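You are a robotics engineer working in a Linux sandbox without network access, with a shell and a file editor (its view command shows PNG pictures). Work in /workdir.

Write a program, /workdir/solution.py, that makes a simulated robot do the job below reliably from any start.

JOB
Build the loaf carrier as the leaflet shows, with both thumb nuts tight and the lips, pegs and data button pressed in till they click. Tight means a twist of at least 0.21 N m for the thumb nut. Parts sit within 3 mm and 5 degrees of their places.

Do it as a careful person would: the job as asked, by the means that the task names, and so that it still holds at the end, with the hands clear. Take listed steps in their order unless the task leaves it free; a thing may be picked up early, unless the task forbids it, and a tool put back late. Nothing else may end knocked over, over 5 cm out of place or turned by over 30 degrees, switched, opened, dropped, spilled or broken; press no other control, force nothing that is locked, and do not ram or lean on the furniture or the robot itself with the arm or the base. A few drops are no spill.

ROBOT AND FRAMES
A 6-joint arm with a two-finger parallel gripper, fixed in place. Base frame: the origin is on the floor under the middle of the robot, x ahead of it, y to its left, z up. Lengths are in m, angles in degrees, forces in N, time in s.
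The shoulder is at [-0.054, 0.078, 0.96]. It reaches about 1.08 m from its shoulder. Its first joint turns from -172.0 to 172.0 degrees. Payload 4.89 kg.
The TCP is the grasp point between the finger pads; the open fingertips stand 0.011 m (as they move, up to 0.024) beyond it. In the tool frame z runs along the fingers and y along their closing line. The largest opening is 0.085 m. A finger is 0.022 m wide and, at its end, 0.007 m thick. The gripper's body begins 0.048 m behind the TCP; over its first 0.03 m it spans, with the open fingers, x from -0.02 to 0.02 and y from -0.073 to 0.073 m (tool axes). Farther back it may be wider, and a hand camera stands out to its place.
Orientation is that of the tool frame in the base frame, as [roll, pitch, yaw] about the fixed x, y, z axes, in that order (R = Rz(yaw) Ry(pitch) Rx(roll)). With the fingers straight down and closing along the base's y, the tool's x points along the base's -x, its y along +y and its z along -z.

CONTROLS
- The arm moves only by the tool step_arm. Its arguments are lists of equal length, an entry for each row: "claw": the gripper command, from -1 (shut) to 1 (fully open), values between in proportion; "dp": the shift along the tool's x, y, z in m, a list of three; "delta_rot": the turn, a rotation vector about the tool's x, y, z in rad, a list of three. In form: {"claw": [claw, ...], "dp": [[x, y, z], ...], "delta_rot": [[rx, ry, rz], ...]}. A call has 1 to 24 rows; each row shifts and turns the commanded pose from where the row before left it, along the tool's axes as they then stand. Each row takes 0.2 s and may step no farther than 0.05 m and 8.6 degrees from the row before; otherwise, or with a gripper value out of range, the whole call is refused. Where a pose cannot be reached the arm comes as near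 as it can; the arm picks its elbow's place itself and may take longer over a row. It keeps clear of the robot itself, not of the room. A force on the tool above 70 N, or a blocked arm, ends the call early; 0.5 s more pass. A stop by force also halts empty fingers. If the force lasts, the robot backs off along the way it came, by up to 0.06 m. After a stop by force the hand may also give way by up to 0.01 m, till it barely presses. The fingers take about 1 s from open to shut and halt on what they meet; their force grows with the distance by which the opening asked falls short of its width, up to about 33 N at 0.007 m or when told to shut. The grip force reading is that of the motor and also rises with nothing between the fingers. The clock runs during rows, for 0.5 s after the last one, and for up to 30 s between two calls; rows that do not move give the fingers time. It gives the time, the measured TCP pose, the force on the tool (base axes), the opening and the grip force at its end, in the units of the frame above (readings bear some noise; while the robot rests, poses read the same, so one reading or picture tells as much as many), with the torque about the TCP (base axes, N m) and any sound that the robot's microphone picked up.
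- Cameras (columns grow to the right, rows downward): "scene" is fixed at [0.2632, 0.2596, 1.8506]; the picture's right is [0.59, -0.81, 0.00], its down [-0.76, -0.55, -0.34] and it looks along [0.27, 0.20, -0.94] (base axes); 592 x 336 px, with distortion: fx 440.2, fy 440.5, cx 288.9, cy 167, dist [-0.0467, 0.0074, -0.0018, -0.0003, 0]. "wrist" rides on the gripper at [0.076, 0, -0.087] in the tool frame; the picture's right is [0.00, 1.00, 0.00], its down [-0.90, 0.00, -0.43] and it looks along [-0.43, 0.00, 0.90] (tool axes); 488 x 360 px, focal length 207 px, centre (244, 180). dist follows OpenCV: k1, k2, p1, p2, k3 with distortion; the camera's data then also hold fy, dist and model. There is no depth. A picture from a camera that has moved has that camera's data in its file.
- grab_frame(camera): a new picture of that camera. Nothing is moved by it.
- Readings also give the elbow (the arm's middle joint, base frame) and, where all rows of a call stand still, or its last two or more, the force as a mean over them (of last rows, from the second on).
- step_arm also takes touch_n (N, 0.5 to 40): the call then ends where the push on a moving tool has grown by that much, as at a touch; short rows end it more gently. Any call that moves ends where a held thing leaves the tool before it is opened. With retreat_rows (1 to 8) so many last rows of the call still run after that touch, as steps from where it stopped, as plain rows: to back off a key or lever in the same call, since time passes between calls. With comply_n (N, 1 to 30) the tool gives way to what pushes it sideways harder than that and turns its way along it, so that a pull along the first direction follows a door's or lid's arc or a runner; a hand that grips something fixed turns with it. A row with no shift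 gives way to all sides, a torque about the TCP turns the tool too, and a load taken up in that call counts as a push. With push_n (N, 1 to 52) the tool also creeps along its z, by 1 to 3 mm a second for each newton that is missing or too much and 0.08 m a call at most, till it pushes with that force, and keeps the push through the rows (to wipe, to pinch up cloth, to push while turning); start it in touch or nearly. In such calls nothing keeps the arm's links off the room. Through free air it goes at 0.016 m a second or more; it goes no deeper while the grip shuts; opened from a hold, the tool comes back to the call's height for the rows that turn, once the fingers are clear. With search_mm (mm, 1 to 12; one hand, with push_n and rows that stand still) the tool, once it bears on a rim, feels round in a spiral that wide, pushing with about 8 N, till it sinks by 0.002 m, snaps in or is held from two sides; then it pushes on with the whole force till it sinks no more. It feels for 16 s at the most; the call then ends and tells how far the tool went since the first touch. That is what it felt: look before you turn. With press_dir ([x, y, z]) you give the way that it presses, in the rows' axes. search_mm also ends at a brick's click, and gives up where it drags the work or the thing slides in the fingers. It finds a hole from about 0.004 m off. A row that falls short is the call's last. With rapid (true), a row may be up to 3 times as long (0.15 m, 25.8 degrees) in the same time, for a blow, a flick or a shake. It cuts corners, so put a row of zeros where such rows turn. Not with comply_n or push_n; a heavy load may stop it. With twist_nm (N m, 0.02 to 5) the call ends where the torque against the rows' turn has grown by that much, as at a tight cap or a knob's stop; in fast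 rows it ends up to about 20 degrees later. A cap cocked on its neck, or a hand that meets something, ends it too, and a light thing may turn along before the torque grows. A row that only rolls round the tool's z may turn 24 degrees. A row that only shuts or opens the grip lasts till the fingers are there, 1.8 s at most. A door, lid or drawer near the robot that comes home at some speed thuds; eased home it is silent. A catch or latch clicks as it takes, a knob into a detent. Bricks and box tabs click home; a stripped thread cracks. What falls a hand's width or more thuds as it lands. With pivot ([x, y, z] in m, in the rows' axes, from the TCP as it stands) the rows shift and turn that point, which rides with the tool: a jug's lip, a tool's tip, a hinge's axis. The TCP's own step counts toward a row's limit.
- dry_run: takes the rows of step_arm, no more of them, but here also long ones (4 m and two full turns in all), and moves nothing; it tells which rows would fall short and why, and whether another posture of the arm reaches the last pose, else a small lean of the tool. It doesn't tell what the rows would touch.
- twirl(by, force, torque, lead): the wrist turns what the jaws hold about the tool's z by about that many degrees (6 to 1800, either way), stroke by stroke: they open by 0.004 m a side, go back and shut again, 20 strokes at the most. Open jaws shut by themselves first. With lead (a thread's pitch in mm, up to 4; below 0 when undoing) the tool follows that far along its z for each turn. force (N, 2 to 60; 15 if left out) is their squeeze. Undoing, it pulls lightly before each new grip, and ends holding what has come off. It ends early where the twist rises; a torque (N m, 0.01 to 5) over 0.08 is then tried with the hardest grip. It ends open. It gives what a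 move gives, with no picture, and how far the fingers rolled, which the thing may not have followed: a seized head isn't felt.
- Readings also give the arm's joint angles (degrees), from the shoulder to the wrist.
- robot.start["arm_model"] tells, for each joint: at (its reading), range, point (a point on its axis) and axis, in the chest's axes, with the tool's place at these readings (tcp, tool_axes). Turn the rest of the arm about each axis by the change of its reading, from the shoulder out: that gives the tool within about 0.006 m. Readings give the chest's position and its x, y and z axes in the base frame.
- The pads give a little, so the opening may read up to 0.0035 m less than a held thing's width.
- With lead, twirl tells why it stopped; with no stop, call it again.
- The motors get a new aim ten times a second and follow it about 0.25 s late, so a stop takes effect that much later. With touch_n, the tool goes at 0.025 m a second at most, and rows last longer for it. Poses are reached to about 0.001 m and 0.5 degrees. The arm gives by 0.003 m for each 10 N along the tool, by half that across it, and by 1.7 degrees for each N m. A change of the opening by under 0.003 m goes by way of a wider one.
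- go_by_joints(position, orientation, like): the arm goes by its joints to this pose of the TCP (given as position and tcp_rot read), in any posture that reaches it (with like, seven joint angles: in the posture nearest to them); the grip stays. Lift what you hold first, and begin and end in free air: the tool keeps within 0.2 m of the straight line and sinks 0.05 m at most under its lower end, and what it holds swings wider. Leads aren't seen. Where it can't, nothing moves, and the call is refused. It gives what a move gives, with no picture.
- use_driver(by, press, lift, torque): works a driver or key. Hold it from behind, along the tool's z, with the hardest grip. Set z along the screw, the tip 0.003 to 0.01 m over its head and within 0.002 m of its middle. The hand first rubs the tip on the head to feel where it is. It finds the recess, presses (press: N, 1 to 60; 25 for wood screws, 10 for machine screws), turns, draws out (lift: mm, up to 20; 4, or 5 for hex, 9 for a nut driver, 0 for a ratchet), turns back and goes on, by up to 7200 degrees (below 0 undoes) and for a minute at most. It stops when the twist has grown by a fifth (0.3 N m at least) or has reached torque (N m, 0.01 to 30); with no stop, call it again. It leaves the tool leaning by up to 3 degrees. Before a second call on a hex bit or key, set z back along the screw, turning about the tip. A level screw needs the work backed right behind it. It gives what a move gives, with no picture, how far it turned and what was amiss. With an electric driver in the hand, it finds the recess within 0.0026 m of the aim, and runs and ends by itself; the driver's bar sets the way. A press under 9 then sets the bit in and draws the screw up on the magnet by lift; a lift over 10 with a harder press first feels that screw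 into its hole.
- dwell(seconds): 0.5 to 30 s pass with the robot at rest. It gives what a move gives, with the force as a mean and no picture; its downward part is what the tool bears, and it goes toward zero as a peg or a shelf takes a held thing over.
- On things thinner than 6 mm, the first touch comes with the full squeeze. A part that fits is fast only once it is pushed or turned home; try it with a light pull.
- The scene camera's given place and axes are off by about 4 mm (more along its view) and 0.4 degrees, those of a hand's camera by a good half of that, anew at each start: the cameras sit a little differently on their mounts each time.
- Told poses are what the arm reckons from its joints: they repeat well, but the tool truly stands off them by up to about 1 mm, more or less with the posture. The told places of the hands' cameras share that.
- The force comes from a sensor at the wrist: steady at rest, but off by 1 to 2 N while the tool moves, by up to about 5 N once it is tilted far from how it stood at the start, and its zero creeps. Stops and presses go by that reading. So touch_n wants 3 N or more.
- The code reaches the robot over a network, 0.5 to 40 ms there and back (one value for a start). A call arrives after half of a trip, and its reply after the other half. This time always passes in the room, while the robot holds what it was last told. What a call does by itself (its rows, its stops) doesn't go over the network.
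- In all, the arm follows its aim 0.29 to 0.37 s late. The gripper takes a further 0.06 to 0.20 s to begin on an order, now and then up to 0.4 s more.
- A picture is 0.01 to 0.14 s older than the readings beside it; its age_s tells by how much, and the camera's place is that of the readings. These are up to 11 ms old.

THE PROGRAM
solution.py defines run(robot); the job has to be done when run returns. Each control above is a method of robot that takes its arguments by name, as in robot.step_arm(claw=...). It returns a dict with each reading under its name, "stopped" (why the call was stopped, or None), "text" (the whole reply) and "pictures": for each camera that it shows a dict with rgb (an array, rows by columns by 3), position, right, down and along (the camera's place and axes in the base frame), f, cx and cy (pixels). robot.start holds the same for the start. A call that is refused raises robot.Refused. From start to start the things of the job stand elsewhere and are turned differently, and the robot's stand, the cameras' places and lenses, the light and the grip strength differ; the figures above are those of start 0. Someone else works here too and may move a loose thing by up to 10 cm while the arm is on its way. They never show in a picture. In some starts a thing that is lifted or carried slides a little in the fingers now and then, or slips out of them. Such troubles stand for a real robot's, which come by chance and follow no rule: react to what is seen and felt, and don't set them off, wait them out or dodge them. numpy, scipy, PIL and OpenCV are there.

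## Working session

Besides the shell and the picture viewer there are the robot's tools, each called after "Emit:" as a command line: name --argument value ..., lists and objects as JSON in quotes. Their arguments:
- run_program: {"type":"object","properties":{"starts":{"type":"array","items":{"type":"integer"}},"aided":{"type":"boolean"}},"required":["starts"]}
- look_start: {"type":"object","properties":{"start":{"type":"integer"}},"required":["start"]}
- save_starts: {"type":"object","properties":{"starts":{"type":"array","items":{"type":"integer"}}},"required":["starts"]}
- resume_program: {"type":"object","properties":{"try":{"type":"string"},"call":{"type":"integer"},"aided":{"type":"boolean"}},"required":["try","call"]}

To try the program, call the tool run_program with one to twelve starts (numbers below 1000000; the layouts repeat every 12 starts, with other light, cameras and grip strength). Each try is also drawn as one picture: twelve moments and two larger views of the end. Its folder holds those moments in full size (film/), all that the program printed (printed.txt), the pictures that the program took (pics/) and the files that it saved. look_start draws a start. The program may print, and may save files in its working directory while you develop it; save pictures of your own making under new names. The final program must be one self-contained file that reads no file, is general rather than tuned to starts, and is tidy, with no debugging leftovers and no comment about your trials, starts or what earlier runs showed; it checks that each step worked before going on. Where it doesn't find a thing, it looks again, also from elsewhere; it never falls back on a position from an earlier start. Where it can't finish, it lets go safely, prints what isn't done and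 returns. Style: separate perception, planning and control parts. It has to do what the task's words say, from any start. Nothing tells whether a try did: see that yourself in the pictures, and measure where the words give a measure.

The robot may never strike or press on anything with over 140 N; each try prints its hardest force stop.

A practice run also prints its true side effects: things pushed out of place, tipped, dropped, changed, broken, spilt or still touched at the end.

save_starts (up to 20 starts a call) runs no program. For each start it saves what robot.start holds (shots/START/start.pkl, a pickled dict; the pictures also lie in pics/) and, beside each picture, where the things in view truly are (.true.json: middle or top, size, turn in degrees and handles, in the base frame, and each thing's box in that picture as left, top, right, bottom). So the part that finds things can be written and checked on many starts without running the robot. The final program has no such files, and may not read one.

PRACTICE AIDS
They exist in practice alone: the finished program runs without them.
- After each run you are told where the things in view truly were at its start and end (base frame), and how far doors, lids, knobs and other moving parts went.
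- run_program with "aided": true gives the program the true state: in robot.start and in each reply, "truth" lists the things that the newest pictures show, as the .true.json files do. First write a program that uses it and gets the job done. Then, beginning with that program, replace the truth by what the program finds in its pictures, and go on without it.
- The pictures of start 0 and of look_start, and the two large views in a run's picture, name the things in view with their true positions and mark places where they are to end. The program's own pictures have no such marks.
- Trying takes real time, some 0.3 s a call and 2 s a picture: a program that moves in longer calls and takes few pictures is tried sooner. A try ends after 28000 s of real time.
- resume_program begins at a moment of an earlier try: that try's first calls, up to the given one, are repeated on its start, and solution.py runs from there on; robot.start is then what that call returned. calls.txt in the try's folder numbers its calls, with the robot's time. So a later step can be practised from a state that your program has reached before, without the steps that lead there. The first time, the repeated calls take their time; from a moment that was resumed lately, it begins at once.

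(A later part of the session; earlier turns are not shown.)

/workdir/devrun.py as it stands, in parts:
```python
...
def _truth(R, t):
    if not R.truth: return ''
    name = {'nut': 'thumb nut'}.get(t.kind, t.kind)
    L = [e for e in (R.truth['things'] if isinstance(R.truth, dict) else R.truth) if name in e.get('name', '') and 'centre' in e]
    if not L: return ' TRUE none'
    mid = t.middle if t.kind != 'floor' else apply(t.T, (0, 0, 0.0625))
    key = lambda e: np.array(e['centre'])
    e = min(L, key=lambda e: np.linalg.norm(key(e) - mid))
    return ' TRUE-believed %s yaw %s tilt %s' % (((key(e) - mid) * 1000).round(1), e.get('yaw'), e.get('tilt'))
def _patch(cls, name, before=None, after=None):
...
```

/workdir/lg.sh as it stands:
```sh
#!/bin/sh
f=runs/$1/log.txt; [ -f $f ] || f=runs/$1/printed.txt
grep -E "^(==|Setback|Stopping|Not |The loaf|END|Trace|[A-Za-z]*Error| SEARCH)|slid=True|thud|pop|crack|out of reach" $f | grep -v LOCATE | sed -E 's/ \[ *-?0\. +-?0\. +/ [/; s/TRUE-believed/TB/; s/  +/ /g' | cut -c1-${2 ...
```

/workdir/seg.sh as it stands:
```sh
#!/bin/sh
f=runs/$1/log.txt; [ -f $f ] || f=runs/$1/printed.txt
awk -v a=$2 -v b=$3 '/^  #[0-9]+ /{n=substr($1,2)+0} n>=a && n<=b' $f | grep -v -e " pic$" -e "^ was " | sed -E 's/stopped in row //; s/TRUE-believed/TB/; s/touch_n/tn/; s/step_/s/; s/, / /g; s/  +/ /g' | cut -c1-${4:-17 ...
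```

```bash
cd /workdir && cat src/65_strategy.py src/40_find.py
```

```text
# ======================================================================
# Planning, part 3: what to move next, and where to
# ======================================================================

MAX_LEAN = {'lip': 35, 'divider': 45, 'end plate': 55, 'rod': 55, 'rail': 15, 'nut': 0,
            'peg': 55, 'button': 55}
EASY = 4.0              # the cost of a move that is not worth preparing for
SKEWS = (0, 5, -5, 10, -10, 15, -15, 20, -20, 30, -30)
GYRATION = 0.044        # m^2; how the floor shares a pull between sliding and turning

Drag = namedtuple('Drag', 'rod shift poses')


def rank(thing):
    """The quarter turns that a part needs to be upright; half a turn more if it leans."""
    up = thing.T[2, :3]
    if thing.kind in ROUND:
        up = np.array([np.hypot(*up[:2]), 0, abs(up[2]) if thing.kind == 'rod' else up[2]])
    angle, turns = min((angle_between(up, way), turns) for way, turns in RESTS[thing.kind] + [(Z, 0)])
    return turns + 0.5 * (angle > 6)


def dragged(T, point, shift, step=0.004):
    """The floor's poses while one of its points is pulled along a straight line."""
    count = int(np.linalg.norm(shift) / step) + 1
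    for _ in range(count):
        side = np.cross(Z, T[:3, :3] @ point)
        spin = side @ shift / count / (GYRATION + side @ side)
        T = shifted(turned(T, Z, np.degrees(spin)), shift / count - spin * side)
        yield T


class Strategy:
    """Decides on the next move."""

    def __init__(self, planner, scene):
        self.planner, self.scene, self.chain = planner, scene, planner.chain

    @staticmethod
    def carrier(scene, kind):
        return Site(scene.floor, scene.free_places(kind), ENTRY[kind])

    def toward_carrier(self, kind):
        """A move that mounts a part of a kind or prepares for that; None if there is none."""
        site, hard = self.carrier(self.scene, kind), []
        things = sorted(self.scene.loose(kind), key=lambda t: (len(t.failed), rank(t), self._far(t.p)))
        for thing in self.scene.loose(*PLACES):
            if inside_rim(self.scene.floor, thing.middle[:2]) > -0.003 and thing.middle[2] > LOW:
                move = thing.kind == kind and self._mounting(thing, site) or self.parking(thing)
                if move:
                    return move
        for thing in things:
            move = self._mounting(thing, site)
            if move and move.cost < EASY:
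                return move
            hard += [move] if move else []
        best = min(hard, key=lambda m: m.cost, default=None)
        if best and best.cost < 2 * EASY:
            return best
        in_the_way = (other for thing in things for other in self.burdens(thing) or self.neighbours(thing))
        return (next(filter(None, map(self.parking, in_the_way)), None) or best
                or next(filter(None, map(self.parking, things)), None))

    def _mounting(self, thing, site):
        if self.burdens(thing) or (thing.kind == 'nut' and rank(thing)):
            return None
        return self.planner.move(thing, site, MAX_LEAN[thing.kind])

    def _far(self, point):
        return np.linalg.norm((point - self.chain.base)[:2])

    def _small(self, without):
        return [t for t in self.scene.loose('lip', 'rod', *STUBBY) if t is not without]

    def burdens(self, thing):
        """The small parts that lie on a thing."""
        lifted = Thing(thing.kind, shifted(thing.T, 0.006 * Z))
        return [t for t in self._small(thing) if t.middle[2] > thing.middle[2]
                and overlap(t, [lifted]) > overlap(t, [thing]) + 0.0015]

    def neighbours(self, thing):
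        """The small parts so near a thing that they may be in the fingers' way."""
        return [t for t in self._small(thing) if t.kind != 'rod'
                and thing.solids().distance(apply(t.T, t.shape.skin)).min() < 0.025]

    # ---- setting parts aside --------------------------------------------

    def parking(self, thing):
        """A move to a place where a part is easier to take, or None."""
        for skews, site in itertools.product(((0,), SKEWS), self.parking_sites(thing)):
            move = self.planner.move(thing, site, skews=skews)
            if move:
                return move
        return None

    def parking_sites(self, thing):
        """Empty slots of its rack, then free spots of the bench; the more upright the sooner."""
        rack, slots = self.scene.free_slots(thing.kind)
        near = [T for T in slots if self._far(apply(rack.T, T[:3, 3])) < max(0.88, self._far(thing.p) - 0.09)]
        sites = [Site(rack, near, min(ENTRY[thing.kind], 0.012))] if near else []
        spots = self.free_spots(thing)
        for turns in range(3 if thing.grip is not None else int(np.ceil(rank(thing))) + 1):
            ups = [up for up, r in RESTS[thing.kind] if r == turns]
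            goals = [resting(thing.kind, up, spot, yaw) for spot in spots for up in ups
                     for yaw in ((0,) if is_upright_round(thing.kind, up) else range(0, 360, 45))]
            if turns:
                goals = list(itertools.islice((T for T in goals if self._can_right(thing, T)), 8))
            sites += [Site(None, goals, 0.0)] if goals else []
        return sites

    def _can_right(self, thing, T):
        """Tells whether a part that rests at T can be taken with the lean for a quarter turn."""
        there = Thing(thing.kind, T)
        planner = Planner(self.chain, [t for t in self.scene.things if t is not thing])
        holds = [h for h in HOLDS[thing.kind] if abs(h.lean - 45) < 1 or rank(there) > 1]
        return any(planner.pick(there, hold, EASY) for hold in holds[:40])

    def free_spots(self, thing, least=0.02):
        """Spots of the bench within easy reach that have room round them now and later."""
        scene = self.scene
        size = np.linalg.norm(thing.shape.skin - thing.shape.middle, axis=1).max()
        points = scene.bench.mean(axis=0)[0] + grid((0.6, 0.02), (1.0, 0.02))
        reach = np.linalg.norm(points - self.chain.base[:2], axis=1)
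        points = points[(reach > 0.36) & (reach < 0.78)]
        points = points[[within(scene.bench, p) > size + 0.035 for p in points]]
        solids = Solids.join([t.solids() for t in scene.things if t is not thing] + [self.swept()])
        room = np.min([solids.distance(np.column_stack([points, np.full(len(points), z)]))
                       for z in (LOW, LOW + 0.05)], axis=0) - size
        merit = np.minimum(room, 0.09) - 0.04 * np.linalg.norm(points - thing.middle[:2], axis=1)
        spots = []
        for i in np.argsort(-merit):
            if room[i] > least and len(spots) < 4 and all(np.linalg.norm(points[i] - s) > 0.06
                                                          for s in spots):
                spots.append(points[i])
        return spots

    def emptiest_spot(self, thing):
        return next(iter(self.free_spots(thing, -1.0)), thing.middle[:2])

    # ---- looking ahead --------------------------------------------------

    def _upright_reach(self, point):
        return self.chain.spare(pose(point, facing(heading(point - self.chain.base))))[0]

    def _nut_reach(self, floor):
        """The reach to spare for turning each nut from straight above."""
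        return [self._upright_reach(apply(floor, np.add(p, (0, 0, 0.03 + BACK_OFF)))) for p in PLACES['nut']]

    def drag(self):
        """How to pull the floor by a tie rod till both are within reach; None if they are."""
        floor = self.scene.floor
        now = self._nut_reach(floor.T)
        if min(now) > 0.006:
            return None
        rod = np.array(PLACES['nut'][np.argmin(now)]) * (1, 1, 0)
        fixed = Solids.join(t.solids() for t in self.scene.loose(*FIXTURES[1:], 'rest'))
        rim = floor.shape.solids.subset([0]).skin(0.01)
        wanted = min(0.006, fixed.distance(apply(floor.T, rim)).min() - 0.001)
        best, least = None, np.inf
        for angle in range(100, 261, 10):
            way, poses = floor.T[:3, :3] @ turn(Z, angle) @ X, []
            for T in dragged(floor.T, rod, 0.14 * way):
                if fixed.distance(apply(T, rim)).min() < wanted:
                    break
                poses.append(T)
                shift, spin = gap(floor.T, T)
                cost = shift + 0.002 * spin + 20 * max(0.013 - min(self._nut_reach(T)), 0)
                if cost < least:
                    best, least = Drag(rod, apply(T, rod) - apply(floor.T, rod), list(poses)), cost
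        return best

    def swept(self):
        """The room that the floor takes up on its way to where it is to end."""
        drag, plate = self.drag(), SHAPES['floor'].solids.subset([0])
        return Solids.join(plate.moved(T) for T in (drag.poses if drag else ()))

    def in_floors_way(self):
        swept = self.swept()
        return [t for t in self._small(None) if t.p[2] < LOW - 0.002
                and swept.distance(apply(t.T, t.shape.skin)).min() < 0.012]

    def shut_in_later(self, thing):
        """Tells whether a nut, peg or button will be hard to mount once the fence stands."""
        kinds = ('lip', 'divider', 'end plate', 'rod', 'rail')
        later = Scene([t for t in self.scene.things if t.kind not in kinds and t.place is None])
        for kind in kinds:
            later.things += [Thing(kind, self.scene.floor.T @ pose(p)) for p in PLACES[kind]]
        planner, site = Planner(self.chain, later.things), self.carrier(later, thing.kind)
        if rank(thing) and thing.kind == 'nut':
            site = Site(None, [resting('nut', Z, spot) for spot in self.free_spots(thing)], 0.0)
            return planner.move(thing, site, bound=2 * EASY) is None
        return planner.move(thing, site, MAX_LEAN[thing.kind], bound=1.5 * EASY) is None


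# ======================================================================
# Perception, part 2: finding things by their colours and outlines
# ======================================================================

UNKNOWN, GREEN, LIGHT, GREY, DARK, RED, YELLOW, BLUE, OTHER = range(9)
COLOURS = {'floor': [LIGHT], 'rail': [LIGHT, BLUE], 'rod rack': [GREY], 'leaflet': [LIGHT],
           'plate rack': [GREY], 'rest': [GREY, DARK], 'lip': [LIGHT],
           'divider': [BLUE], 'end plate': [LIGHT], 'rod': [GREY, DARK, LIGHT, OTHER],
           'nut': [DARK], 'peg': [RED], 'button': [YELLOW]}

# Spots that tell which way up a part lies: (spot, a point beside it, normal, whether they differ).
MARKS = {'lip': [((x, y, z), (x, 0.7 * y, z), unit((x, 0, z - 0.008)), x == 0) for y in (-PIN_Y, PIN_Y)
                 for x, z in ((0, 0), (0, 0.016), (-0.007, 0.008), (0.007, 0.008))],
         'nut': [mark for x in (-0.006, 0.006) for mark in
                 (((x, 0, 0), (2.1 * x, 0, NUT_BOSS), -Z, True),
                  ((1.2 * x, 0, NUT_HEIGHT), (2 * x, 0, NUT_HEIGHT), Z, False))],
         'peg': [((0, 0, -STUB), (0, 0.007, 0), -Z, True), ((0, 0, 0.028), (0, 0.005, 0.028), Z, False)],
         'button': [((0, 0, -STUB), (0, 0.009, 0), -Z, True), ((0, 0, 0.016), (0, 0.007, 0.016), Z, False)]}


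def shades(view):
    """Red over green, blue over green, and green itself, all as logarithms."""
    red, green, blue = cv2.split(np.log(cv2.GaussianBlur(view.rgb.astype(np.float32), (0, 0), 0.8) + 4))
    return np.dstack([red - green, blue - green, green])


class Palette:
    """Names the colours of pixels, taking the bench's green as the reference."""

    def __init__(self, views):
        values = np.vstack([shades(v)[~v.hand_mask()][::7] for v in views])
        self.bench = np.median(values[(values[:, 0] < -0.08) & (values[:, 1] < -0.04)], axis=0)

    def of(self, view):
        if view.colours is None:
            red, blue, light = np.moveaxis(shades(view) - self.bench, 2, 0)
            neutral = np.hypot(red - 0.27, blue - 0.13) < 0.15
            view.colours = np.select(
                [view.hand_mask(), np.hypot(red, blue) < 0.13, neutral & (light > 0.16),
                 neutral & (light > -0.38), neutral, (blue < -0.3) & (red > 0.2), red > 0.6,
                 blue > 0.3], [UNKNOWN, GREEN, LIGHT, GREY, DARK, YELLOW, RED, BLUE],
                OTHER).astype(np.uint8)
        return view.colours

    def unexplained(self, view, known):
        """The colours, without what the known things account for or may hide."""
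        colours = self.of(view).copy()
        for thing in known:
            solids = thing.solids(view).grown(0.012 if thing.kind == 'leaflet' else 0.0025)
            own = np.isin(colours, COLOURS[thing.kind]) | (thing.kind == 'leaflet')
            tall = solids.frames[:, 2, 3] > LOW + 0.015
            colours[view.cover(solids.subset(~tall)) & own] = OTHER
            colours[view.cover(solids.subset(tall)) & own] = UNKNOWN
        return colours

    def at(self, view, points, blockers):
        """The colours at some points; UNKNOWN for those that are hidden."""
        pixels, depth = view.project(points)
        keep = view.inside(pixels, depth)
        keep[keep] = ~blockers.hide(view.eye, points[keep])
        found = np.full(len(points), UNKNOWN)
        found[keep] = self.of(view)[tuple(np.round(pixels[keep]).astype(int).T[::-1])]
        return found

    def agreement(self, thing, views, others):
        """How well the colours on a thing are the ones that it should have, from 0 to 1."""
        blockers = Solids.join(o.solids() for o in others if o is not thing)
        points = apply(thing.T, thing.shape.skin[::len(thing.shape.skin) // 300 + 1])
        points += 0.15 * (thing.middle - points)
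        found = np.concatenate([self.at(view, points, blockers) for view in views])
        share = np.isin(found, COLOURS[thing.kind]).sum() / max((found != UNKNOWN).sum(), 30)
        wrong = seen = 0
        for view, (*pair, normal, differ) in itertools.product(views, MARKS.get(thing.kind, ())):
            pair = apply(thing.T, pair)
            if (angle_between(thing.T[:3, :3] @ normal, view.eye - pair[0]) < 50
                    and self.at(view, pair, blockers).all()):
                a, b = np.log(sample(view.rgb, view.project(pair)[0]) + 4.0)
                seen += 1
                wrong += (np.abs(a - b).max() > 0.25) != differ
        return min(share / 0.65, 1) * (1 - 0.4 * wrong / (seen + 1))

    def likeness(self, thing, views, others):
        """How well a thing's edges and colours agree with the views, from 0 to 1."""
        return sweep(thing, views, others, STAY) * self.agreement(thing, views, others)


LOW = BENCH_Z + PLATE       # most things on the bench have their top near this height


class Overview:
    """What several views show of a level plane, seen from above."""

    def __init__(self, views, colours, level, low, high, cell):
        self.low, self.cell = np.array(low, float), cell
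        self.size = tuple(np.ceil((np.array(high) - low) / cell).astype(int))
        points = np.dstack([self.place(np.moveaxis(np.indices(self.size), 0, 2)),
                            np.full(self.size, level)])
        self.votes = np.zeros((OTHER + 1,) + self.size, np.float32)
        for view, picture in zip(views, colours):
            pixels, depth = view.project(points)
            seen = np.nonzero(view.inside(pixels, depth))
            column, row = np.round(pixels[seen]).astype(int).T
            weight = (0.3 / np.linalg.norm(points[seen] - view.eye, axis=1)) ** 3
            self.votes[(picture[row, column],) + seen] += weight
        self.seen = self.votes[UNKNOWN + 1:].sum(axis=0)

    def place(self, index):
        return self.low + self.cell * np.asarray(index)

    def share(self, colours):
        return self.votes[colours].sum(axis=0) / (self.seen + 0.02)

    def bench(self):
        """The outline of the largest green area."""
        green = ndimage.binary_opening(self.share([GREEN]) > 0.5, iterations=2)
        labels, _ = ndimage.label(green)
        largest = labels == np.bincount(labels[green]).argmax()
        return cv2.convexHull(self.place(np.argwhere(largest)).astype(np.float32))

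    def peaks(self, colours, inside, around, yaws):
        """Spots where a pattern of points has the colours inside and lacks them around;
        best first, as (score, point, yaw)."""
        share = self.share(colours)
        reach = int(np.linalg.norm(around, axis=1).max() / self.cell) + 2
        best, best_yaw = np.zeros(self.size, np.float32), np.zeros(self.size)
        for yaw in yaws:
            kernel = np.zeros((2 * reach + 1,) * 2, np.float32)
            for points, weight in ((inside, 1.0), (around, -0.8)):
                index = np.round(points @ turn(Z, yaw)[:2, :2].T / self.cell).astype(int) + reach
                np.add.at(kernel, tuple(index.T), weight / len(points))
            score = cv2.filter2D(share, -1, kernel, borderType=cv2.BORDER_CONSTANT)
            best_yaw[score > best] = yaw
            best = np.maximum(best, score)
        top = np.argwhere((best == ndimage.maximum_filter(best, int(0.024 / self.cell) | 1)) & (best > 0.1))
        return sorted(((best[tuple(i)], self.place(i), best_yaw[tuple(i)]) for i in top),
                      key=lambda peak: -peak[0])


@lru_cache(maxsize=None)
def footprint(kind, up):
    """Points inside and around what a resting part covers, and the yaws worth trying."""
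    if kind == 'leaflet':
        points = grid((0.04, 0.004), (0.24, 0.004))
        on = (points[:, 0] > 0.015) & (np.abs(points[:, 1]) < 0.2)
        return points[on], points[points[:, 0] < -0.003], np.arange(-180, 180, 4)
    T = resting(kind, up, (0, 0))
    skin = apply(T, SHAPES[kind].skin)[:, :2]
    half = np.abs(skin).max(axis=0)
    points = grid((half[0] + 0.012, 0.002), (half[1] + 0.012, 0.002))
    far = np.maximum(cKDTree(skin).query(points)[0], 0)
    step = np.clip(0.3 / half.max(), 2, 15)
    return (points[far < 0.0036], points[(far > 0.005) & (far < 0.012)],
            [0] if is_upright_round(kind, up) else np.arange(-90, 90, step))


def within(outline, point):
    """How far a point lies inside an outline."""
    return cv2.pointPolygonTest(outline, (float(point[0]), float(point[1])), True)


def nearest_views(views, point, count):
    """The views that show a point from nearest by."""
    def shows(view):
        pixel, depth = view.project(point)
        return view.inside(pixel, depth, 10) and not view.hand_mask()[int(pixel[1]), int(pixel[0])]
    return sorted(filter(shows, views), key=lambda v: np.linalg.norm(v.eye - point))[:count]


def slid(reach, step, rise=0.0, spin=0.0, tilt=0.0):
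    """Offsets for a sweep; the angles go in steps of a third of their reach."""
    return grid((reach, step), (reach, step), (rise, step), (tilt, tilt / 2), (tilt, tilt / 2),
                (spin, spin / 3))


def directions(count):
    """Directions spread evenly over the sphere."""
    z = 1 - (2 * np.arange(count) + 1) / count
    a = np.arange(count) * np.pi * (3 - np.sqrt(5))
    return np.stack([np.sqrt(1 - z * z) * np.cos(a), np.sqrt(1 - z * z) * np.sin(a), z], 1)


STAY = np.eye(4)[None]
POOR_MATCH, GOOD_MATCH, FINE_MATCH = 0.3, 0.5, 0.6


class Finder:
    """Finds things in a set of views."""

    def __init__(self, palette, views, known):
        self.palette, self.views, self.known = palette, views, known

    def overview(self, low, high, cell, level=LOW):
        colours = [self.palette.unexplained(v, self.known) for v in self.views]
        return Overview(self.views, colours, level, low, high, cell)

    def fixture(self, kind, shape, overview, bench):
        """The pose of a large thing that lies flat on the bench; None if it is not seen."""
        colours = COLOURS[kind] + {'rod rack': [DARK], 'plate rack': [DARK, BLUE, LIGHT]}.get(kind, [])
        peaks = [p for p in overview.peaks(colours, *footprint(kind, (0, 0, 1)))
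                 if within(bench, p[1]) > 0.02]
        level = BENCH_Z + {'leaflet': 0, 'rail': REST_HEIGHT}.get(kind, PLATE)
        reach = 0.04 if kind == 'leaflet' else 0.009
        found = []
        for score, point, yaw in peaks[:2]:
            for flip in (0,) if kind in ('rail', 'leaflet') else (0, 180):
                thing = Thing(kind, pose((*point, level), turn(Z, yaw + flip)), shape)
                sweep(thing, self.views, self.known, motions(slid(reach, reach / 4, spin=3), thing.middle))
                fit({thing: on_bench(thing, rise=0.0005)}, self.views, self.known, (4, 2.5, 1.5))
                found.append((score * sweep(thing, self.views, self.known, STAY), thing.T))
        match, T = max(found, key=lambda f: f[0], default=(0, None))
        return pose((*T[:2, 3], level), turn(Z, heading(T[:3, 0]))) if match > 0.15 else None

    def parts(self, kind, count, overview, bench):
        """Up to `count` loose parts of a kind, the best matches first."""
        peaks = []
        for up, rank in RESTS[kind]:
            if up.sum() > 0:
                peaks += [(score - 0.15 * rank, point) for score, point, _ in
                          overview.peaks(COLOURS[kind], *footprint(kind, tuple(up)))]
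        spots, found = [], []
        for _, point in sorted(peaks, key=lambda peak: -peak[0]):
            if within(bench, point) > 0 and all(np.linalg.norm(point - s) > 0.02 for s in spots):
                spots.append(point)
        tries = count + 4
        for point in spots:
            if not tries or sum(t.match > GOOD_MATCH for t in found) >= count:
                break
            if all(t.solids().distance([(*point, t.middle[2])])[0] > 0.004 for t in found):
                tries -= 1
                thing = self.identify(kind, point)
                if thing and thing.match > POOR_MATCH:
                    rivals = [t for t in found if overlap(thing, [t]) > 0.003]
                    if all(t.match < thing.match for t in rivals):
                        found = [t for t in found if t not in rivals] + [thing]
        return sorted(found, key=lambda t: -t.match)[:count]

    def identify(self, kind, point):
        """Works out how a part lies that is seen near a point of the bench."""
        views = nearest_views(self.views, np.r_[point, LOW], 5)
        if not views:
            return None
        colours = [self.palette.unexplained(v, self.known) for v in views]
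        others = self._around(point, views)
        options = []
        for level, (up, _) in itertools.product(levels(point, others), RESTS[kind]):
            low, high = SHAPES[kind].extent(rotation_between(up, Z))
            reach = (high - low).max() / 2 + 0.04
            local = Overview(views, colours, level + 0.7 * (high - low)[2], point - reach,
                             point + reach, 0.002)
            peaks = [p for p in local.peaks(COLOURS[kind], *footprint(kind, tuple(up)))
                     if np.linalg.norm(p[1] - point) < 0.025]
            for (_, centre, yaw), flip in itertools.product(peaks[:1], flips(kind, up)):
                thing = Thing(kind, resting(kind, up, centre, yaw + flip, level))
                spin = 0 if is_upright_round(kind, up) else min(24, 0.25 / reach ** 1.5 / 2)
                moves = motions(slid(0.0075, 0.0015, spin=spin), thing.middle)
                options.append((sweep(thing, views, others, moves), thing))
        options = [t for _, t in sorted(options, key=lambda o: -o[0])[:4]]
        for thing in options:
            fit({thing: on_bench(thing, 0.003, 5, 0.0005)}, views, others, (2, 1.5, 1.2))
            self.rate(thing, views, others)
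        best = max(options, key=lambda t: t.match, default=None)
        if best and POOR_MATCH / 2 < best.match < FINE_MATCH:
            leaning = self._leaning(best, views, others)
            if leaning.match > best.match + 0.08:
                return leaning
        return best

    def _leaning(self, guess, views, others):
        """The best match among the poses in which a part leans on something."""
        kind, options = guess.kind, []
        if kind in STUBBY:
            turns = [turn(Z, heading(d)) @ turn(Y, angle_between(d, Z)) for d in directions(90)]
        else:
            along = guess.T[:3, np.argmax(np.ptp(guess.shape.skin, axis=0))]
            turns = [turn(np.cross(along, Z) + 1e-6 * X, a) @ turn(along, b) @ guess.T[:3, :3]
                     for a in range(-30, 31, 5) for b in ((0,) if kind == 'rod' else (-30, 0, 30))]
        for R in turns:
            thing = Thing(kind, pose(guess.middle - R @ guess.shape.middle, R))
            moves = motions(slid(0.005, 0.0025, rise=0.005 if kind in STUBBY else 0.02), thing.middle)
            options.append((sweep(thing, views[:3], others, moves), thing))
        options = [t for _, t in sorted(options, key=lambda o: -o[0])[:5]]
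        for thing in options:
            for reach, angle in ((0.003, 10), (0.001, 4)):
                sweep(thing, views, others, motions(slid(reach, reach / 2, reach), thing.middle))
                sweep(thing, views, others, motions(grid(*[(0, 1)] * 3, *[(angle, angle / 2)] * 3),
                                                    thing.middle))
            fit({thing: freedom(0.003, 6, pivot=thing.shape.middle)}, views, others, (2, 1.5, 1.2))
            if kind in ROUND:
                axis = thing.T[:3, 2]
                thing.T = pose(thing.p, turn(Z, heading(axis)) @ turn(Y, angle_between(axis, Z)))
            self.rate(thing, views, others)
        return max(options, key=lambda t: t.match)

    def _around(self, point, views):
        """The known things that are near a point or may hide it."""
        target = np.r_[point, LOW]
        rays = np.vstack([np.linspace(target, v.eye, 12) for v in views])
        return [t for t in self.known if t.solids().distance(rays).min() < 0.07]

    def rate(self, thing, views, others):
        """Sets a thing's `match`: how well its edges, its colours and the room it needs agree."""
        room = np.clip(1.3 - overlap(thing, others) / 0.006, 0.3, 1)
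        thing.match = room * self.palette.likeness(thing, views, others)


def overlap(thing, others):
    """How deep a thing would stand in the bench or in other things."""
    solids = Solids.join([BENCH] + [t.solids() for t in others if t is not thing])
    return max(0.0, -solids.near(thing.middle, 0.25).distance(apply(thing.T, thing.shape.skin)).min())


def levels(point, others):
    """The heights of the surfaces near a point that a part could rest on."""
    heights = [BENCH_Z]
    for thing in others:
        if thing.kind == 'rest' and np.linalg.norm(point - thing.p[:2]) < 0.08:
            heights.append(thing.p[2])
        if thing.kind in ('floor', 'rail', 'rod rack', 'plate rack', 'lip'):
            top = apply(thing.T, thing.shape.solids.subset([0]).skin(1.0))[:, 2].max()
            near = thing.solids().distance([(*point, top - 0.002)])[0]
            if near < 0.012 and all(abs(top - h) > 0.002 for h in heights):
                heights.append(top)
            if near < -0.0019 and thing.kind != 'lip' and inside_rim(thing, point) > 0.02:
                heights = [top]
    return heights


def inside_rim(thing, point):
    """How far a point lies inside the outline of a flat thing."""
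    local = apply(inverse(thing.T), (*point, thing.p[2]))
    return (thing.shape.solids.halves[0, :2] - np.abs(local[:2])).min()


def is_upright_round(kind, up):
    return kind in ROUND and abs(up[2]) > 0.9


def flips(kind, up):
    """The turns that leave a part's footprint about the same, but not the part."""
    return (0, 180) if kind == 'end plate' or (kind == 'divider' and up[1]) else (0,)


@lru_cache(maxsize=None)
def stocked(kind):
    """The shape of a rack together with the parts that stand in it."""
    shape = Shape().add(SHAPES[kind], np.eye(4))
    for part, slot in STOCK.get(kind, ()):
        shape.add(SHAPES[part], pose(slot))
    return shape
```

```bash
cd /workdir && ./lg.sh 020_start14 150 | head -30; ./seg.sh 020_start14 60 100 | head -60; grep -c . /tmp/t25.txt; awk '/^==/{k=$2} /STUCK/{s[k]++} /^[0-9]/{n[k]++} END{for(k in n) print k, n[k], s[k]}' /tmp/t25.txt
```

```text
== t71 #35 CARRY lip [611.9 652.5 739.9] [-86.6] m0.82 -> floor cost 5.1 lean 0 open 20
== t111 #52 CARRY lip [670.2 183. 739.7] [69.] m0.87 -> floor cost 6.6 lean 35 open 24
== t140 #69 CARRY lip [496.9 901.7 739.8] [36.7] m0.82 -> bench cost 11.8 lean 25 open 46
Setback: the lip does not look as expected.
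== t147 #71 REVIEW [497. 901. 748.]
== t163 #78 CARRY lip [496.8 901.6 739.8] [-143.5] m0.89 -> bench cost 11.8 lean 25 open 46
Setback: the lip does not look as expected.
== t167 #80 REVIEW [497. 902. 748.]
== t176 #86 CARRY lip [496.7 901.6 739.7] [-143.3] m0.78 -> bench cost 11.8 lean 25 open 46
Setback: the lip does not look as expected.
== t180 #88 REVIEW [497. 901. 748.]
== t189 #94 CARRY lip [496.9 901.7 739.7] [-143.3] m0.85 -> bench cost 11.9 lean 25 open 46
Setback: the lip does not look as expected.
== t193 #96 REVIEW [497. 902. 748.]
== t208 #103 CARRY lip [496.9 901.6 739.7] [-143.4] m0.87 -> bench cost 11.8 lean 25 open 46
Setback: the lip does not look as expected.
== t213 #105 REVIEW [497. 902. 748.]
== t221 #111 CARRY lip [496.7 901.3 739.8] [-143.3] m0.81 -> bench cost 11.7 lean 25 open 46
Setback: the lip does not look as expected.
== t226 #113 REVIEW [497. 902. 748.]
== t235 #119 CARRY lip [496.7 901.6 739.7] [-143.3] m0.78 -> bench cost 11.8 lean 25 open 46
Setback: the lip does not look as expected.
== t239 #121 REVIEW [497. 902. 748.]
== t254 #128 CARRY lip [496.9 901.6 739.7] [-143.4] m0.89 -> bench cost 11.8 lean 25 open 46
Setback: the lip does not look as expected.
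== t258 #130 REVIEW [497. 902. 748.]
== t267 #136 CARRY lip [496.7 901.4 739.7] [-143.3] m0.77 -> bench cost 11.7 lean 25 open 46
Setback: the lip does not look as expected.
== t271 #138 REVIEW [497. 902. 748.]
== t280 #144 CARRY lip [496.7 901.4 739.7] [-143.4] m0.87 -> bench cost 11.7 lean 25 open 46
 #60 t129 s24 [592.9 396.2 871.2] [-179.6 35.5 -89.7] F[-1.2 -0.4 -0.4] T[0.0 -0.14 -0.1] w14.0 
 #61 t131 s5 [593.2 396.9 815.6] [-179.7 35.4 -89.7] F[-1.7 -0.4 -0.8] T[0.03 -0.2 -0.16] w14.0 
 hand slid=False lip(hand) [-6.7 -0. 40. ] [-144.5 -0. 90. ] m0.86 TB [-0. 0.1 0.2] yaw -90.0 tilt 1
 floor 0.84 floor [650.5 425.7 756.3] [ 0. -0. -0.] m0.00 TB [-0.5 -0.7 0.2] yaw -90.0 tilt 0
 #63 t132 s4 tn=7 [594.2 396.8 801.2] [-179.7 35.5 -89.7] F[-1.8 -0.2 -0.7] T[0.01 -0.19 -0.14] w14.0 
 #64 t134 s2 [594.1 396.8 801.3] [-179.7 35.4 -89.7] F[-1.5 0.1 -0.4] T[-0.04 -0.18 -0.13] w14.0 
 #65 t135 s2 [594.1 396.8 801.3] [-179.7 35.4 -89.7] F[-1.3 -0.1 -0.6] T[0.0 -0.14 -0.11] w14.0 
 lined [-0.6 0.2 -0.4] 0.29
 #66 t137 s11 tn=7 [592.9 397.2 785.7] [-179.9 35.5 -89.9] F[-1.0 0.6 -0.4] T[0.02 -0.05 -0.09] w14.0 10: touch heard=snap
 left 0.8
 #67 t138 s1 [593.8 396.9 785.6] [-179.9 35.5 -89.9] F[-1.5 -0.1 -0.5] T[0.0 -0.18 -0.11] w22.1 
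 #68 t140 s6 [593.1 370.9 822.6] [-179.9 35.5 -89.9] F[-1.1 0.2 -1.0] T[-0.02 -0.13 -0.12] w22.1 
 floor 0.84 floor [649.6 425.7 756.3] [ 0. -0. 0.1] m0.00 TB [ 0.4 -0.6 0.2] yaw -90.0 tilt 0
 height 0.6 lip [592.6 425.6 756.3] [ 0. -0. 0.1] m0.88 TB [ 0.4 -0.6 0.7] yaw -90.0 tilt 0
== t140 #69 CARRY lip [496.9 901.7 739.8] [ 0. -0. 36.7] m0.82 -> bench cost 11.8 lean 25 open 46
 #70 t147 s23 [501.4 874.7 809.8] [179.7 25.2 -83.6] F[-0.5 0.0 -0.2] T[-0.05 -0.04 -0.02] w46.0 
 track lip [496.9 901.4 739.8] [ 0. -0. -143.3] m0.00 TB [0.1 0.6 0.2] yaw -53.0 tilt 0
Setback: the lip does not look as expected.
== t147 #71 REVIEW [497. 901. 748.]
 #72 t153 s24 [530.7 802.3 935.9] [178.2 -18.3 114.8] F[-0.7 0.1 -1.0] T[-0.01 -0.06 -0.02] w85.3 
 #73 t154 s3 [531.8 799.6 935.7] [180.0 -18.1 109.1] F[-0.3 0.3 -0.5] T[-0.06 -0.02 0.0] w85.3 
 #75 t159 s21 [482. 889.7 863.4] [-179.9 37.8 -140.7] F[-1.1 -0.9 1.6] T[0.03 -0.07 0.0] w85.3 
 #77 t163 s13 [512.6 873. 860.5] [179.8 45.1 -61.2] F[-1.3 0.5 -1.8] T[0.02 -0.03 -0.11] w85.3 
 track divider [489.3 810.1 755.9] [-0. 0. -0.4] m0.71 TB [ 0.7 -0.1 -0.4] yaw -90.0 tilt 0
 reconsidered True divider [489.3 810.1 755.9] [-0. 0. -0.4] m0.71 TB [ 0.7 -0.1 -0.4] yaw -90.0 tilt 0
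 track lip [496.8 901.6 739.8] [ -0. 0. -143.5] m0.89 TB [0.2 0.4 0.2] yaw -53.0 tilt 0
 reconsidered True lip [496.8 901.6 739.8] [ -0. 0. -143.5] m0.89 TB [0.2 0.4 0.2] yaw -53.0 tilt 0
 found 
== t163 #78 CARRY lip [496.8 901.6 739.8] [ -0. 0. -143.5] m0.89 -> bench cost 11.8 lean 25 open 46
 #79 t167 s6 [501.6 874.4 809.9] [-179.9 25.2 -83.3] F[-0.6 -0.4 -0.4] T[0.01 -0.07 -0.01] w46.0 
 track lip [496.6 901.7 739.8] [ -0. 0. -143.4] m0.00 TB [0.4 0.3 0.2] yaw -53.0 tilt 0
Setback: the lip does not look as expected.
== t167 #80 REVIEW [497. 902. 748.]
 #81 t171 s15 [440.5 863.3 954.1] [-179.9 29.9 -145.8] F[-0.8 -0.6 1.4] T[0.02 -0.03 0.0] w85.3 
 #83 t174 s10 [488.2 885.1 863.5] [179.9 38.2 -115.6] F[-1.7 -0.5 0.8] T[-0.03 -0.17 -0.11] w85.3 
 #85 t176 s7 [498.2 892.7 865.1] [-179.9 33.3 -75.9] F[-1.1 -0.1 -1.1] T[0.03 -0.1 -0.09] w85.3 
 track divider [489.5 810.1 755.8] [-0. 0. 0.3] m0.73 TB [ 0.5 -0.1 -0.3] yaw -90.0 tilt 0
 reconsidered True divider [489.5 810.1 755.8] [-0. 0. 0.3] m0.73 TB [ 0.5 -0.1 -0.3] yaw -90.0 tilt 0
 track lip [496.7 901.6 739.7] [ -0. 0. -143.3] m0.78 TB [0.3 0.4 0.3] yaw -53.0 tilt 0
 reconsidered True lip [496.7 901.6 739.7] [ -0. 0. -143.3] m0.78 TB [0.3 0.4 0.3] yaw -53.0 tilt 0
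 found 
== t176 #86 CARRY lip [496.7 901.6 739.7] [ -0. 0. -143.3] m0.78 -> bench cost 11.8 lean 25 open 46
 #87 t180 s6 [501.4 874.2 809.8] [179.9 24.9 -83.4] F[-1.3 0.1 -0.2] T[-0.03 -0.16 -0.06] w46.0 
 track lip [496.8 901.4 739.7] [ -0. 0. -143.3] m0.00 TB [0.2 0.6 0.3] yaw -53.0 tilt 0
Setback: the lip does not look as expected.
== t180 #88 REVIEW [497. 901. 748.]
 #89 t184 s17 [432.5 879.2 953.9] [179.9 30.0 -160.6] F[-0.3 -0.7 1.5] T[0.09 0.03 0.05] w85.3 
 #91 t188 s15 [496. 882.5 863.2] [179.9 38.1 -91.0] F[-1.5 -0.5 -0.2] T[0.02 -0.17 -0.12] w85.3 
 #93 t189 s3 [495.6 892.7 864.2] [179.9 33.0 -91.0] F[-1.2 -0.5 -0.5] T[0.07 -0.15 -0.12] w85.3 
 track divider [489.9 810. 755.6] [-0. 0. -0.5] m0.68 TB [ 0.1 -0. -0.1] yaw -90.0 tilt 0
 reconsidered True divider [489.9 810. 755.6] [-0. 0. -0.5] m0.68 TB [ 0.1 -0. -0.1] yaw -90.0 tilt 0
 track lip [496.9 901.7 739.7] [ 0. 0. -143.3] m0.85 TB [0.1 0.3 0.3] yaw -53.0 tilt 0
 reconsidered True lip [496.9 901.7 739.7] [ 0. 0. -143.3] m0.85 TB [0.1 0.3 0.3] yaw -53.0 tilt 0
 found 
== t189 #94 CARRY lip [496.9 901.7 739.7] [ 0. 0. -143.3] m0.85 -> bench cost 11.9 lean 25 open 46
 #95 t193 s6 [501.2 873.6 809.9] [179.8 24.9 -83.3] F[-0.6 -0.4 -0.3] T[0.04 -0.05 -0.02] w46.0 
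 track lip [496.8 902. 739.7] [ 0. 0. -143.3] m0.05 TB [ 0.2 -0. 0.3] yaw -53.0 tilt 0
Setback: the lip does not look as expected.
== t193 #96 REVIEW [497. 902. 748.]
 #97 t199 s24 [530.5 801.8 936. ] [178.1 -18.3 114.7] F[-0.3 0.1 -0.4] T[-0.02 -0.01 -0.01] w85.3 
175
end 24 5
divider 24 
rod 24 
nut 24 2
lip 24 1
peg 24 7
button 24 7
```

```bash
cd /workdir && ls runs/020_start14/pics | head -80 | tr '\n' ' '; cat dv.py
```

```text
000_scene.json 000_scene.png 000_wrist.json 000_wrist.png 001_wrist.json 001_wrist.png 005_wrist.json 005_wrist.png 007_wrist.json 007_wrist.png 010_wrist.json 010_wrist.png 012_wrist.json 012_wrist.png 015_wrist.json 015_wrist.png 017_wrist.json 017_wrist.png 020_wrist.json 020_wrist.png 022_wrist.json 022_wrist.png 025_wrist.json 025_wrist.png 027_wrist.json 027_wrist.png 030_wrist.json 030_wrist.png 034_wrist.json 034_wrist.png 037_wrist.json 037_wrist.png 039_wrist.json 039_wrist.png 042_wrist.json 042_wrist.png 044_wrist.json 044_wrist.png 048_wrist.json 048_wrist.png 054_wrist.json 054_wrist.png 057_wrist.json 057_wrist.png 065_wrist.json 065_wrist.png 068_wrist.json 068_wrist.png 074_wrist.json 074_wrist.png 078_wrist.json 078_wrist.png 086_wrist.json 086_wrist.png 089_wrist.json 089_wrist.png 092_wrist.json 092_wrist.png 095_wrist.json 095_wrist.png 097_wrist.json 097_wrist.png 099_wrist.json 099_wrist.png 102_wrist.json 102_wrist.png 104_wrist.json 104_wrist.png 106_wrist.json 106_wrist.png 109_wrist.json 109_wrist.png 111_wrist.json 111_wrist.png 113_wrist.json 113_wrist.png 115_wrist.json 115_wrist.png 118_wrist.json 118_wrist.png from core import *
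np.set_printoptions(suppress=True,linewidth=200)
import core, json, glob
from dev import load_cam, sheet
CIT=pose((0.0756,0,-0.0866),np.stack([(0,1,0),unit((-0.9029,0,-0.4299)),unit((-0.4299,0,0.9029))],1))
def load_views(pat,mount,opening=0.0853):
    out=[]
    for f in (sorted(glob.glob(pat)) if isinstance(pat,str) else pat):
        v=View(load_cam(f),None,opening,mount); v.tool=v.told@inverse(CIT); v.name=f; out.append(v)
    return out
def overlay(view,things,others=(),scale=3,box=None,gam=0.8,hand=False):
    im=cv2.resize(view.rgb[:,:,::-1],None,fx=scale,fy=scale,interpolation=cv2.INTER_CUBIC); im=(255*(im/255.)**gam).astype(np.uint8)
    allp=[]
    for t in things:
        e=Edges(t,view,list(others)+list(things))
        if not len(e): continue
        e.match(1.5); px=view.project(apply(t.pose_in(view),e.local))[0]; allp.append(px)
        for p,ok,w in zip(px,e.found&(np.abs(e.offset)<0.9),e.weight):
            cv2.circle(im,tuple(np.round(((p+0.5)*scale-0.5)*8).astype(int)),8,((0,255,0) if w>0.5 else (255,255,0)) if ok else (255,0,255),-1,cv2.LINE_AA,3)
    if hand:
        m=cv2.resize(view.hand_mask().astype(np.uint8),None,fx=scale,fy=scale,interpolation=cv2.INTER_NEAREST); cv2.drawContours(im,cv2.findContours(m,cv2.RETR_LIST,cv2.CHAIN_APPROX_SIMPLE)[0],-1,(0,255,255),1)
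    if box=='auto':
        if not allp: return im[:20,:20]
        p=np.vstack(allp); box=(max(0,int(p[:,0].min())-12),max(0,int(p[:,1].min())-12),int(p[:,0].max())+12,int(p[:,1].max())+12)
    if box: im=im[box[1]*scale:box[3]*scale,box[0]*scale:box[2]*scale]
    return im
def pack(ims,W=1900,out='v/a.png'):
    rows=[];cur=[];w=0
    for im in list(ims)+[None]:
        if cur and (im is None or w+im.shape[1]>W):
            h=max(i.shape[0] for i in cur); r=np.zeros((h+4,W,3),np.uint8);x=0
            for i in cur: r[:i.shape[0],x:x+i.shape[1]]=i[:,:W];x+=i.shape[1]+4
            rows.append(r);cur=[];w=0
        if im is not None: cur.append(im);w+=im.shape[1]+4
    cv2.imwrite(out,np.vstack(rows))
def show(t):
    T=t.T if t.grip is None else t.grip
    return '%s %s %s m %.2f'%(t.kind,(T[:3,3]*1000).round(1),Rotation.from_matrix(T[:3,:3]).as_euler('xyz',True).round(2),t.match)
def mshow(m): d=difference(np.eye(4),m.error); return 'mount %s %s'%((d[:3]*1000).round(2),np.degrees(d[3:]).round(3))
RAIL={0:(0.455,0.425),1:(0.555,0.375),2:(0.455,0.425),3:(0.505,0.375),4:(0.555,0.375),5:(0.455,0.425),6:(0.555,0.425),7:(0.455,0.375),8:(0.455,0.475),9:(0.405,0.125),10:(0.405,0.425),11:(0.405,0.425)}
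FLOOR={0:(.656,.44,1),1:(.752,.403,1),2:(.65,.425,0),3:(.714,.358,1),4:(.75,.375,0),5:(.654,.462,-1),6:(.75,.406,1),7:(.65,.375,0),8:(.634,.498,2),9:(.581,.12,0),10:(.628,.431,4),11:(.636,.37,0)}
def true_world(s):
    rx,ry=RAIL[s%12];fx,fy,fa=FLOOR[s%12];o=np.array([rx,ry,0])
    W=[Thing('floor',pose((fx,fy,0.756),turn(Z,fa))),Thing('rail',pose(o+(0,0,0.752)))]
    W+=[Thing('divider',pose(o+(0.035,y,0.756))) for y in (0.305,0.385)]+[Thing('end plate',pose(o+(0.205,y,0.744))) for y in (0.305,0.385)]
    W+=[Thing('rod',pose(o+(x,y,0.756))) for x in (0.16,0.22) for y in (-0.287,-0.345,-0.403)]
    W+=[Thing('plate rack',pose(o+(0.131,0.345,0.756))),Thing('rod rack',pose(o+(0.115,-0.345,0.756))),Thing('rest',pose(o+(0,0,0.752)))]
    return W
```

```bash
cd /workdir && python -c "
import cv2,numpy as np
ims=[cv2.resize(cv2.imread('runs/020_start14/pics/%s_wrist.png'%n),None,fx=1.5,fy=1.5) for n in ('089','092')]
cv2.imwrite('v/a.png',np.hstack(ims))"
```

```text
(no output)
```

View /workdir/v/a.png

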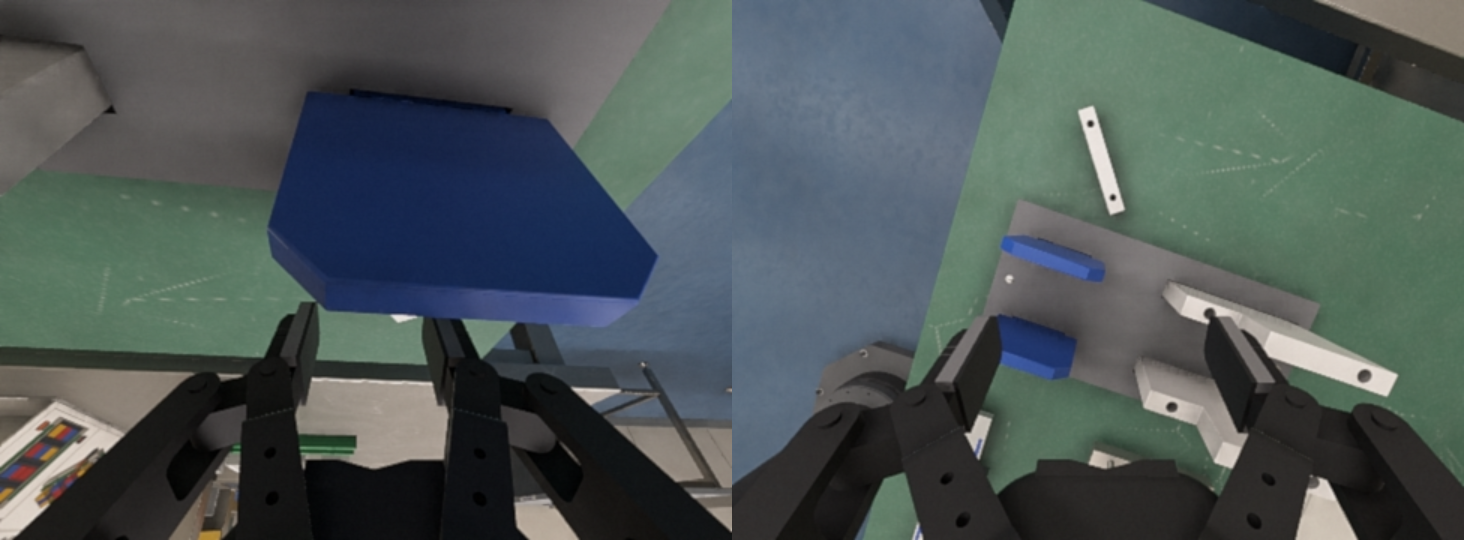

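```bash
cd /workdir && for s in 18 20 21 23; do echo "--- $s"; n=$(grep -n "SEARCH-MM" runs/020_start$s/log.txt | head -1 | cut -d: -f1); sed -n "$((n-13)),$((n))p" runs/020_start$s/log.txt | grep -v -e " pic$" -e "^ was " | sed -E 's/stopped in row //; s/TRUE-believed/TB/; s/touch_n/tn/; s/step_/s/; s/, / /g; s/  +/ /g' | cut -c1-150; done
```

```text
--- 18
 #102 t202 s24 [694.7 321.4 817. ] [179.9 35.0 90.9] F[-0.5 -0.8 0.2] T[0.17 -0.02 0.15] w14.1 
 hand slid=False lip(hand) [-20.3 0.2 50.7] [-144.9 0. 89.7] m0.83 TB [-0.5 0.2 0.5] yaw 92.0 tilt 0
 floor 0.88 floor [750.7 405.5 756.4] [ 0. -0. 1.1] m0.00 TB [-0.7 0.5 0.1] yaw -89.0 tilt 0
 #104 t204 s4 tn=7 [694.8 322.1 802.2] [179.3 35.1 90.5] F[-0.3 -0.5 -0.3] T[0.08 0.01 0.13] w14.1 
 #105 t205 s2 [694.7 321.9 802.5] [179.3 35.1 90.5] F[-0.5 -0.9 -0.1] T[0.16 -0.03 0.14] w14.1 
 #106 t206 s2 [695.6 321.6 802. ] [-180.0 35.0 90.9] F[-0.5 -0.6 0.2] T[0.14 -0.02 0.15] w14.1 
 lined [-0.4 0.6 0.2] 0.21
 #107 t208 s11 tn=7 [695.7 321.9 796.3] [-180.0 35.4 91.0] F[-0.9 -0.3 1.0] T[0.13 0.02 0.13] w14.1 6: touch 
 left 10.1
 #108 t209 s9 tn=10 [695.1 321.8 795.7] [-179.9 35.4 91.0] F[-0.3 -0.6 -0.1] T[0.08 0.06 0.09] w14.1 5: touch 
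 left 9.5
 SEARCH-MM
--- 20
 #44 t104 s12 [575. 625.7 816.1] [179.9 -0.2 -88.3] F[-0.1 -0.9 0.2] T[0.14 -0.02 0.0] w13.9 
 hand slid=False lip(hand) [ 0.2 0.1 29.9] [179.9 0. 90. ] m0.88 TB [-0.1 -1.2 -0.3] yaw -88.0 tilt 0
 floor 0.89 floor [635.6 499.5 756.4] [ 0. -0. 1.5] m0.00 TB [-1.6 -1.4 0.1] yaw -88.0 tilt 0
 #46 t106 s4 tn=7 [575. 625.8 801.4] [179.9 -0.2 -88.3] F[-0.4 -0.1 0.8] T[0.03 -0.05 0.0] w13.9 
 #47 t107 s2 [575. 625.8 801.6] [179.9 -0.2 -88.3] F[-0.2 -0.4 0.9] T[0.07 -0.02 -0.01] w13.9 
 #48 t108 s2 [575.9 626.2 801.6] [179.9 -0.2 -88.8] F[0.0 -0.9 0.1] T[0.12 0.01 0.01] w13.9 
 lined [-0.6 -0. 0.7] 0.35
 #49 t110 s11 tn=7 [575.8 626.4 796.7] [179.9 0.1 -88.8] F[0.1 -0.4 1.4] T[0.11 0.0 -0.01] w13.9 7: touch 
 left 10.4
 #50 t111 s9 tn=10 [575.8 626.5 796.7] [179.9 0.1 -88.8] F[0.2 -0.1 1.4] T[0.08 0.01 -0.01] w13.9 5: touch 
 left 10.4
 SEARCH-MM
--- 21
 #72 t153 s12 [526.2 -7.7 816.7] [179.6 0.2 90.3] F[-0.2 0.6 -0.5] T[-0.08 -0.02 -0.01] w14.1 
 hand slid=False lip(hand) [-1.4 -0.1 29.5] [179.9 -0. 90. ] m0.87 TB [-1.4 0.4 -0.2] yaw 90.0 tilt 1
 floor 0.86 floor [583.5 118.6 756.3] [ 0. -0. 0.3] m0.00 TB [-2.5 0.4 0.2] yaw -90.0 tilt 0
 #74 t155 s4 tn=7 [527.1 -8.1 801.2] [179.6 0.2 90.3] F[-0.2 0.2 -0.3] T[-0.02 -0.02 0.0] w14.1 
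 #75 t156 s2 [527.1 -8.1 801.2] [179.6 0.2 90.3] F[0.1 0.3 -0.3] T[-0.02 0.01 0.0] w14.1 
 #76 t157 s2 [528. -8.7 802.4] [180.0 -0.1 90.3] F[0.1 0.7 0.0] T[-0.08 0.03 -0.01] w14.1 
 lined [-0.8 0.4 -0.6] 0.05
 #77 t159 s11 tn=7 [528. -8.9 796.4] [180.0 -0.1 90.3] F[-0.2 0.3 0.8] T[-0.03 -0.03 0.0] w14.1 5: touch 
 left 10.6
 #78 t160 s9 tn=10 [528.1 -8.8 796.4] [180.0 -0.1 90.3] F[0.2 0.0 1.0] T[0.04 0.0 -0.02] w14.1 4: touch 
 left 10.6
 SEARCH-MM
--- 23
 #117 t230 s23 [578.3 242.1 813.5] [-179.9 -0.4 89.8] F[-0.4 -0.5 0.2] T[0.08 -0.08 0.03] w13.9 
 hand slid=False lip(hand) [ 0.3 -0.1 26.4] [179.8 -0. 90. ] m0.85 TB [-0.6 0.4 0.3] yaw 90.0 tilt 0
 floor 0.77 floor [636.3 369.6 756.3] [ 0. -0. -0.2] m0.00 TB [-0.2 0.4 0.2] yaw -90.0 tilt 0
 #119 t232 s4 tn=7 [579.6 241.8 798.5] [-179.9 -0.4 89.8] F[-0.3 -0.3 0.0] T[0.05 -0.05 0.04] w13.9 
 #120 t233 s2 [579.6 241.8 798.4] [-179.9 -0.4 89.8] F[-0.3 -0.7 0.3] T[0.11 -0.07 0.03] w13.9 
 #121 t234 s2 [579.6 241.8 798.4] [-179.9 -0.4 89.8] F[-0.5 -0.6 0.3] T[0.1 -0.08 0.03] w13.9 
 lined [-0.7 -0.3 0.3] 0.21
 #122 t236 s11 tn=7 [579.6 241.5 793.3] [180.0 -0.2 89.8] F[-0.5 -0.3 1.9] T[0.02 -0.13 0.04] w13.9 6: touch 
 left 10.6
 #123 t237 s9 tn=10 [579.7 241.5 793.3] [180.0 -0.2 89.8] F[-0.2 -0.4 2.1] T[0.04 -0.06 0.04] w13.9 5: touch 
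 left 10.6
 SEARCH-MM
```

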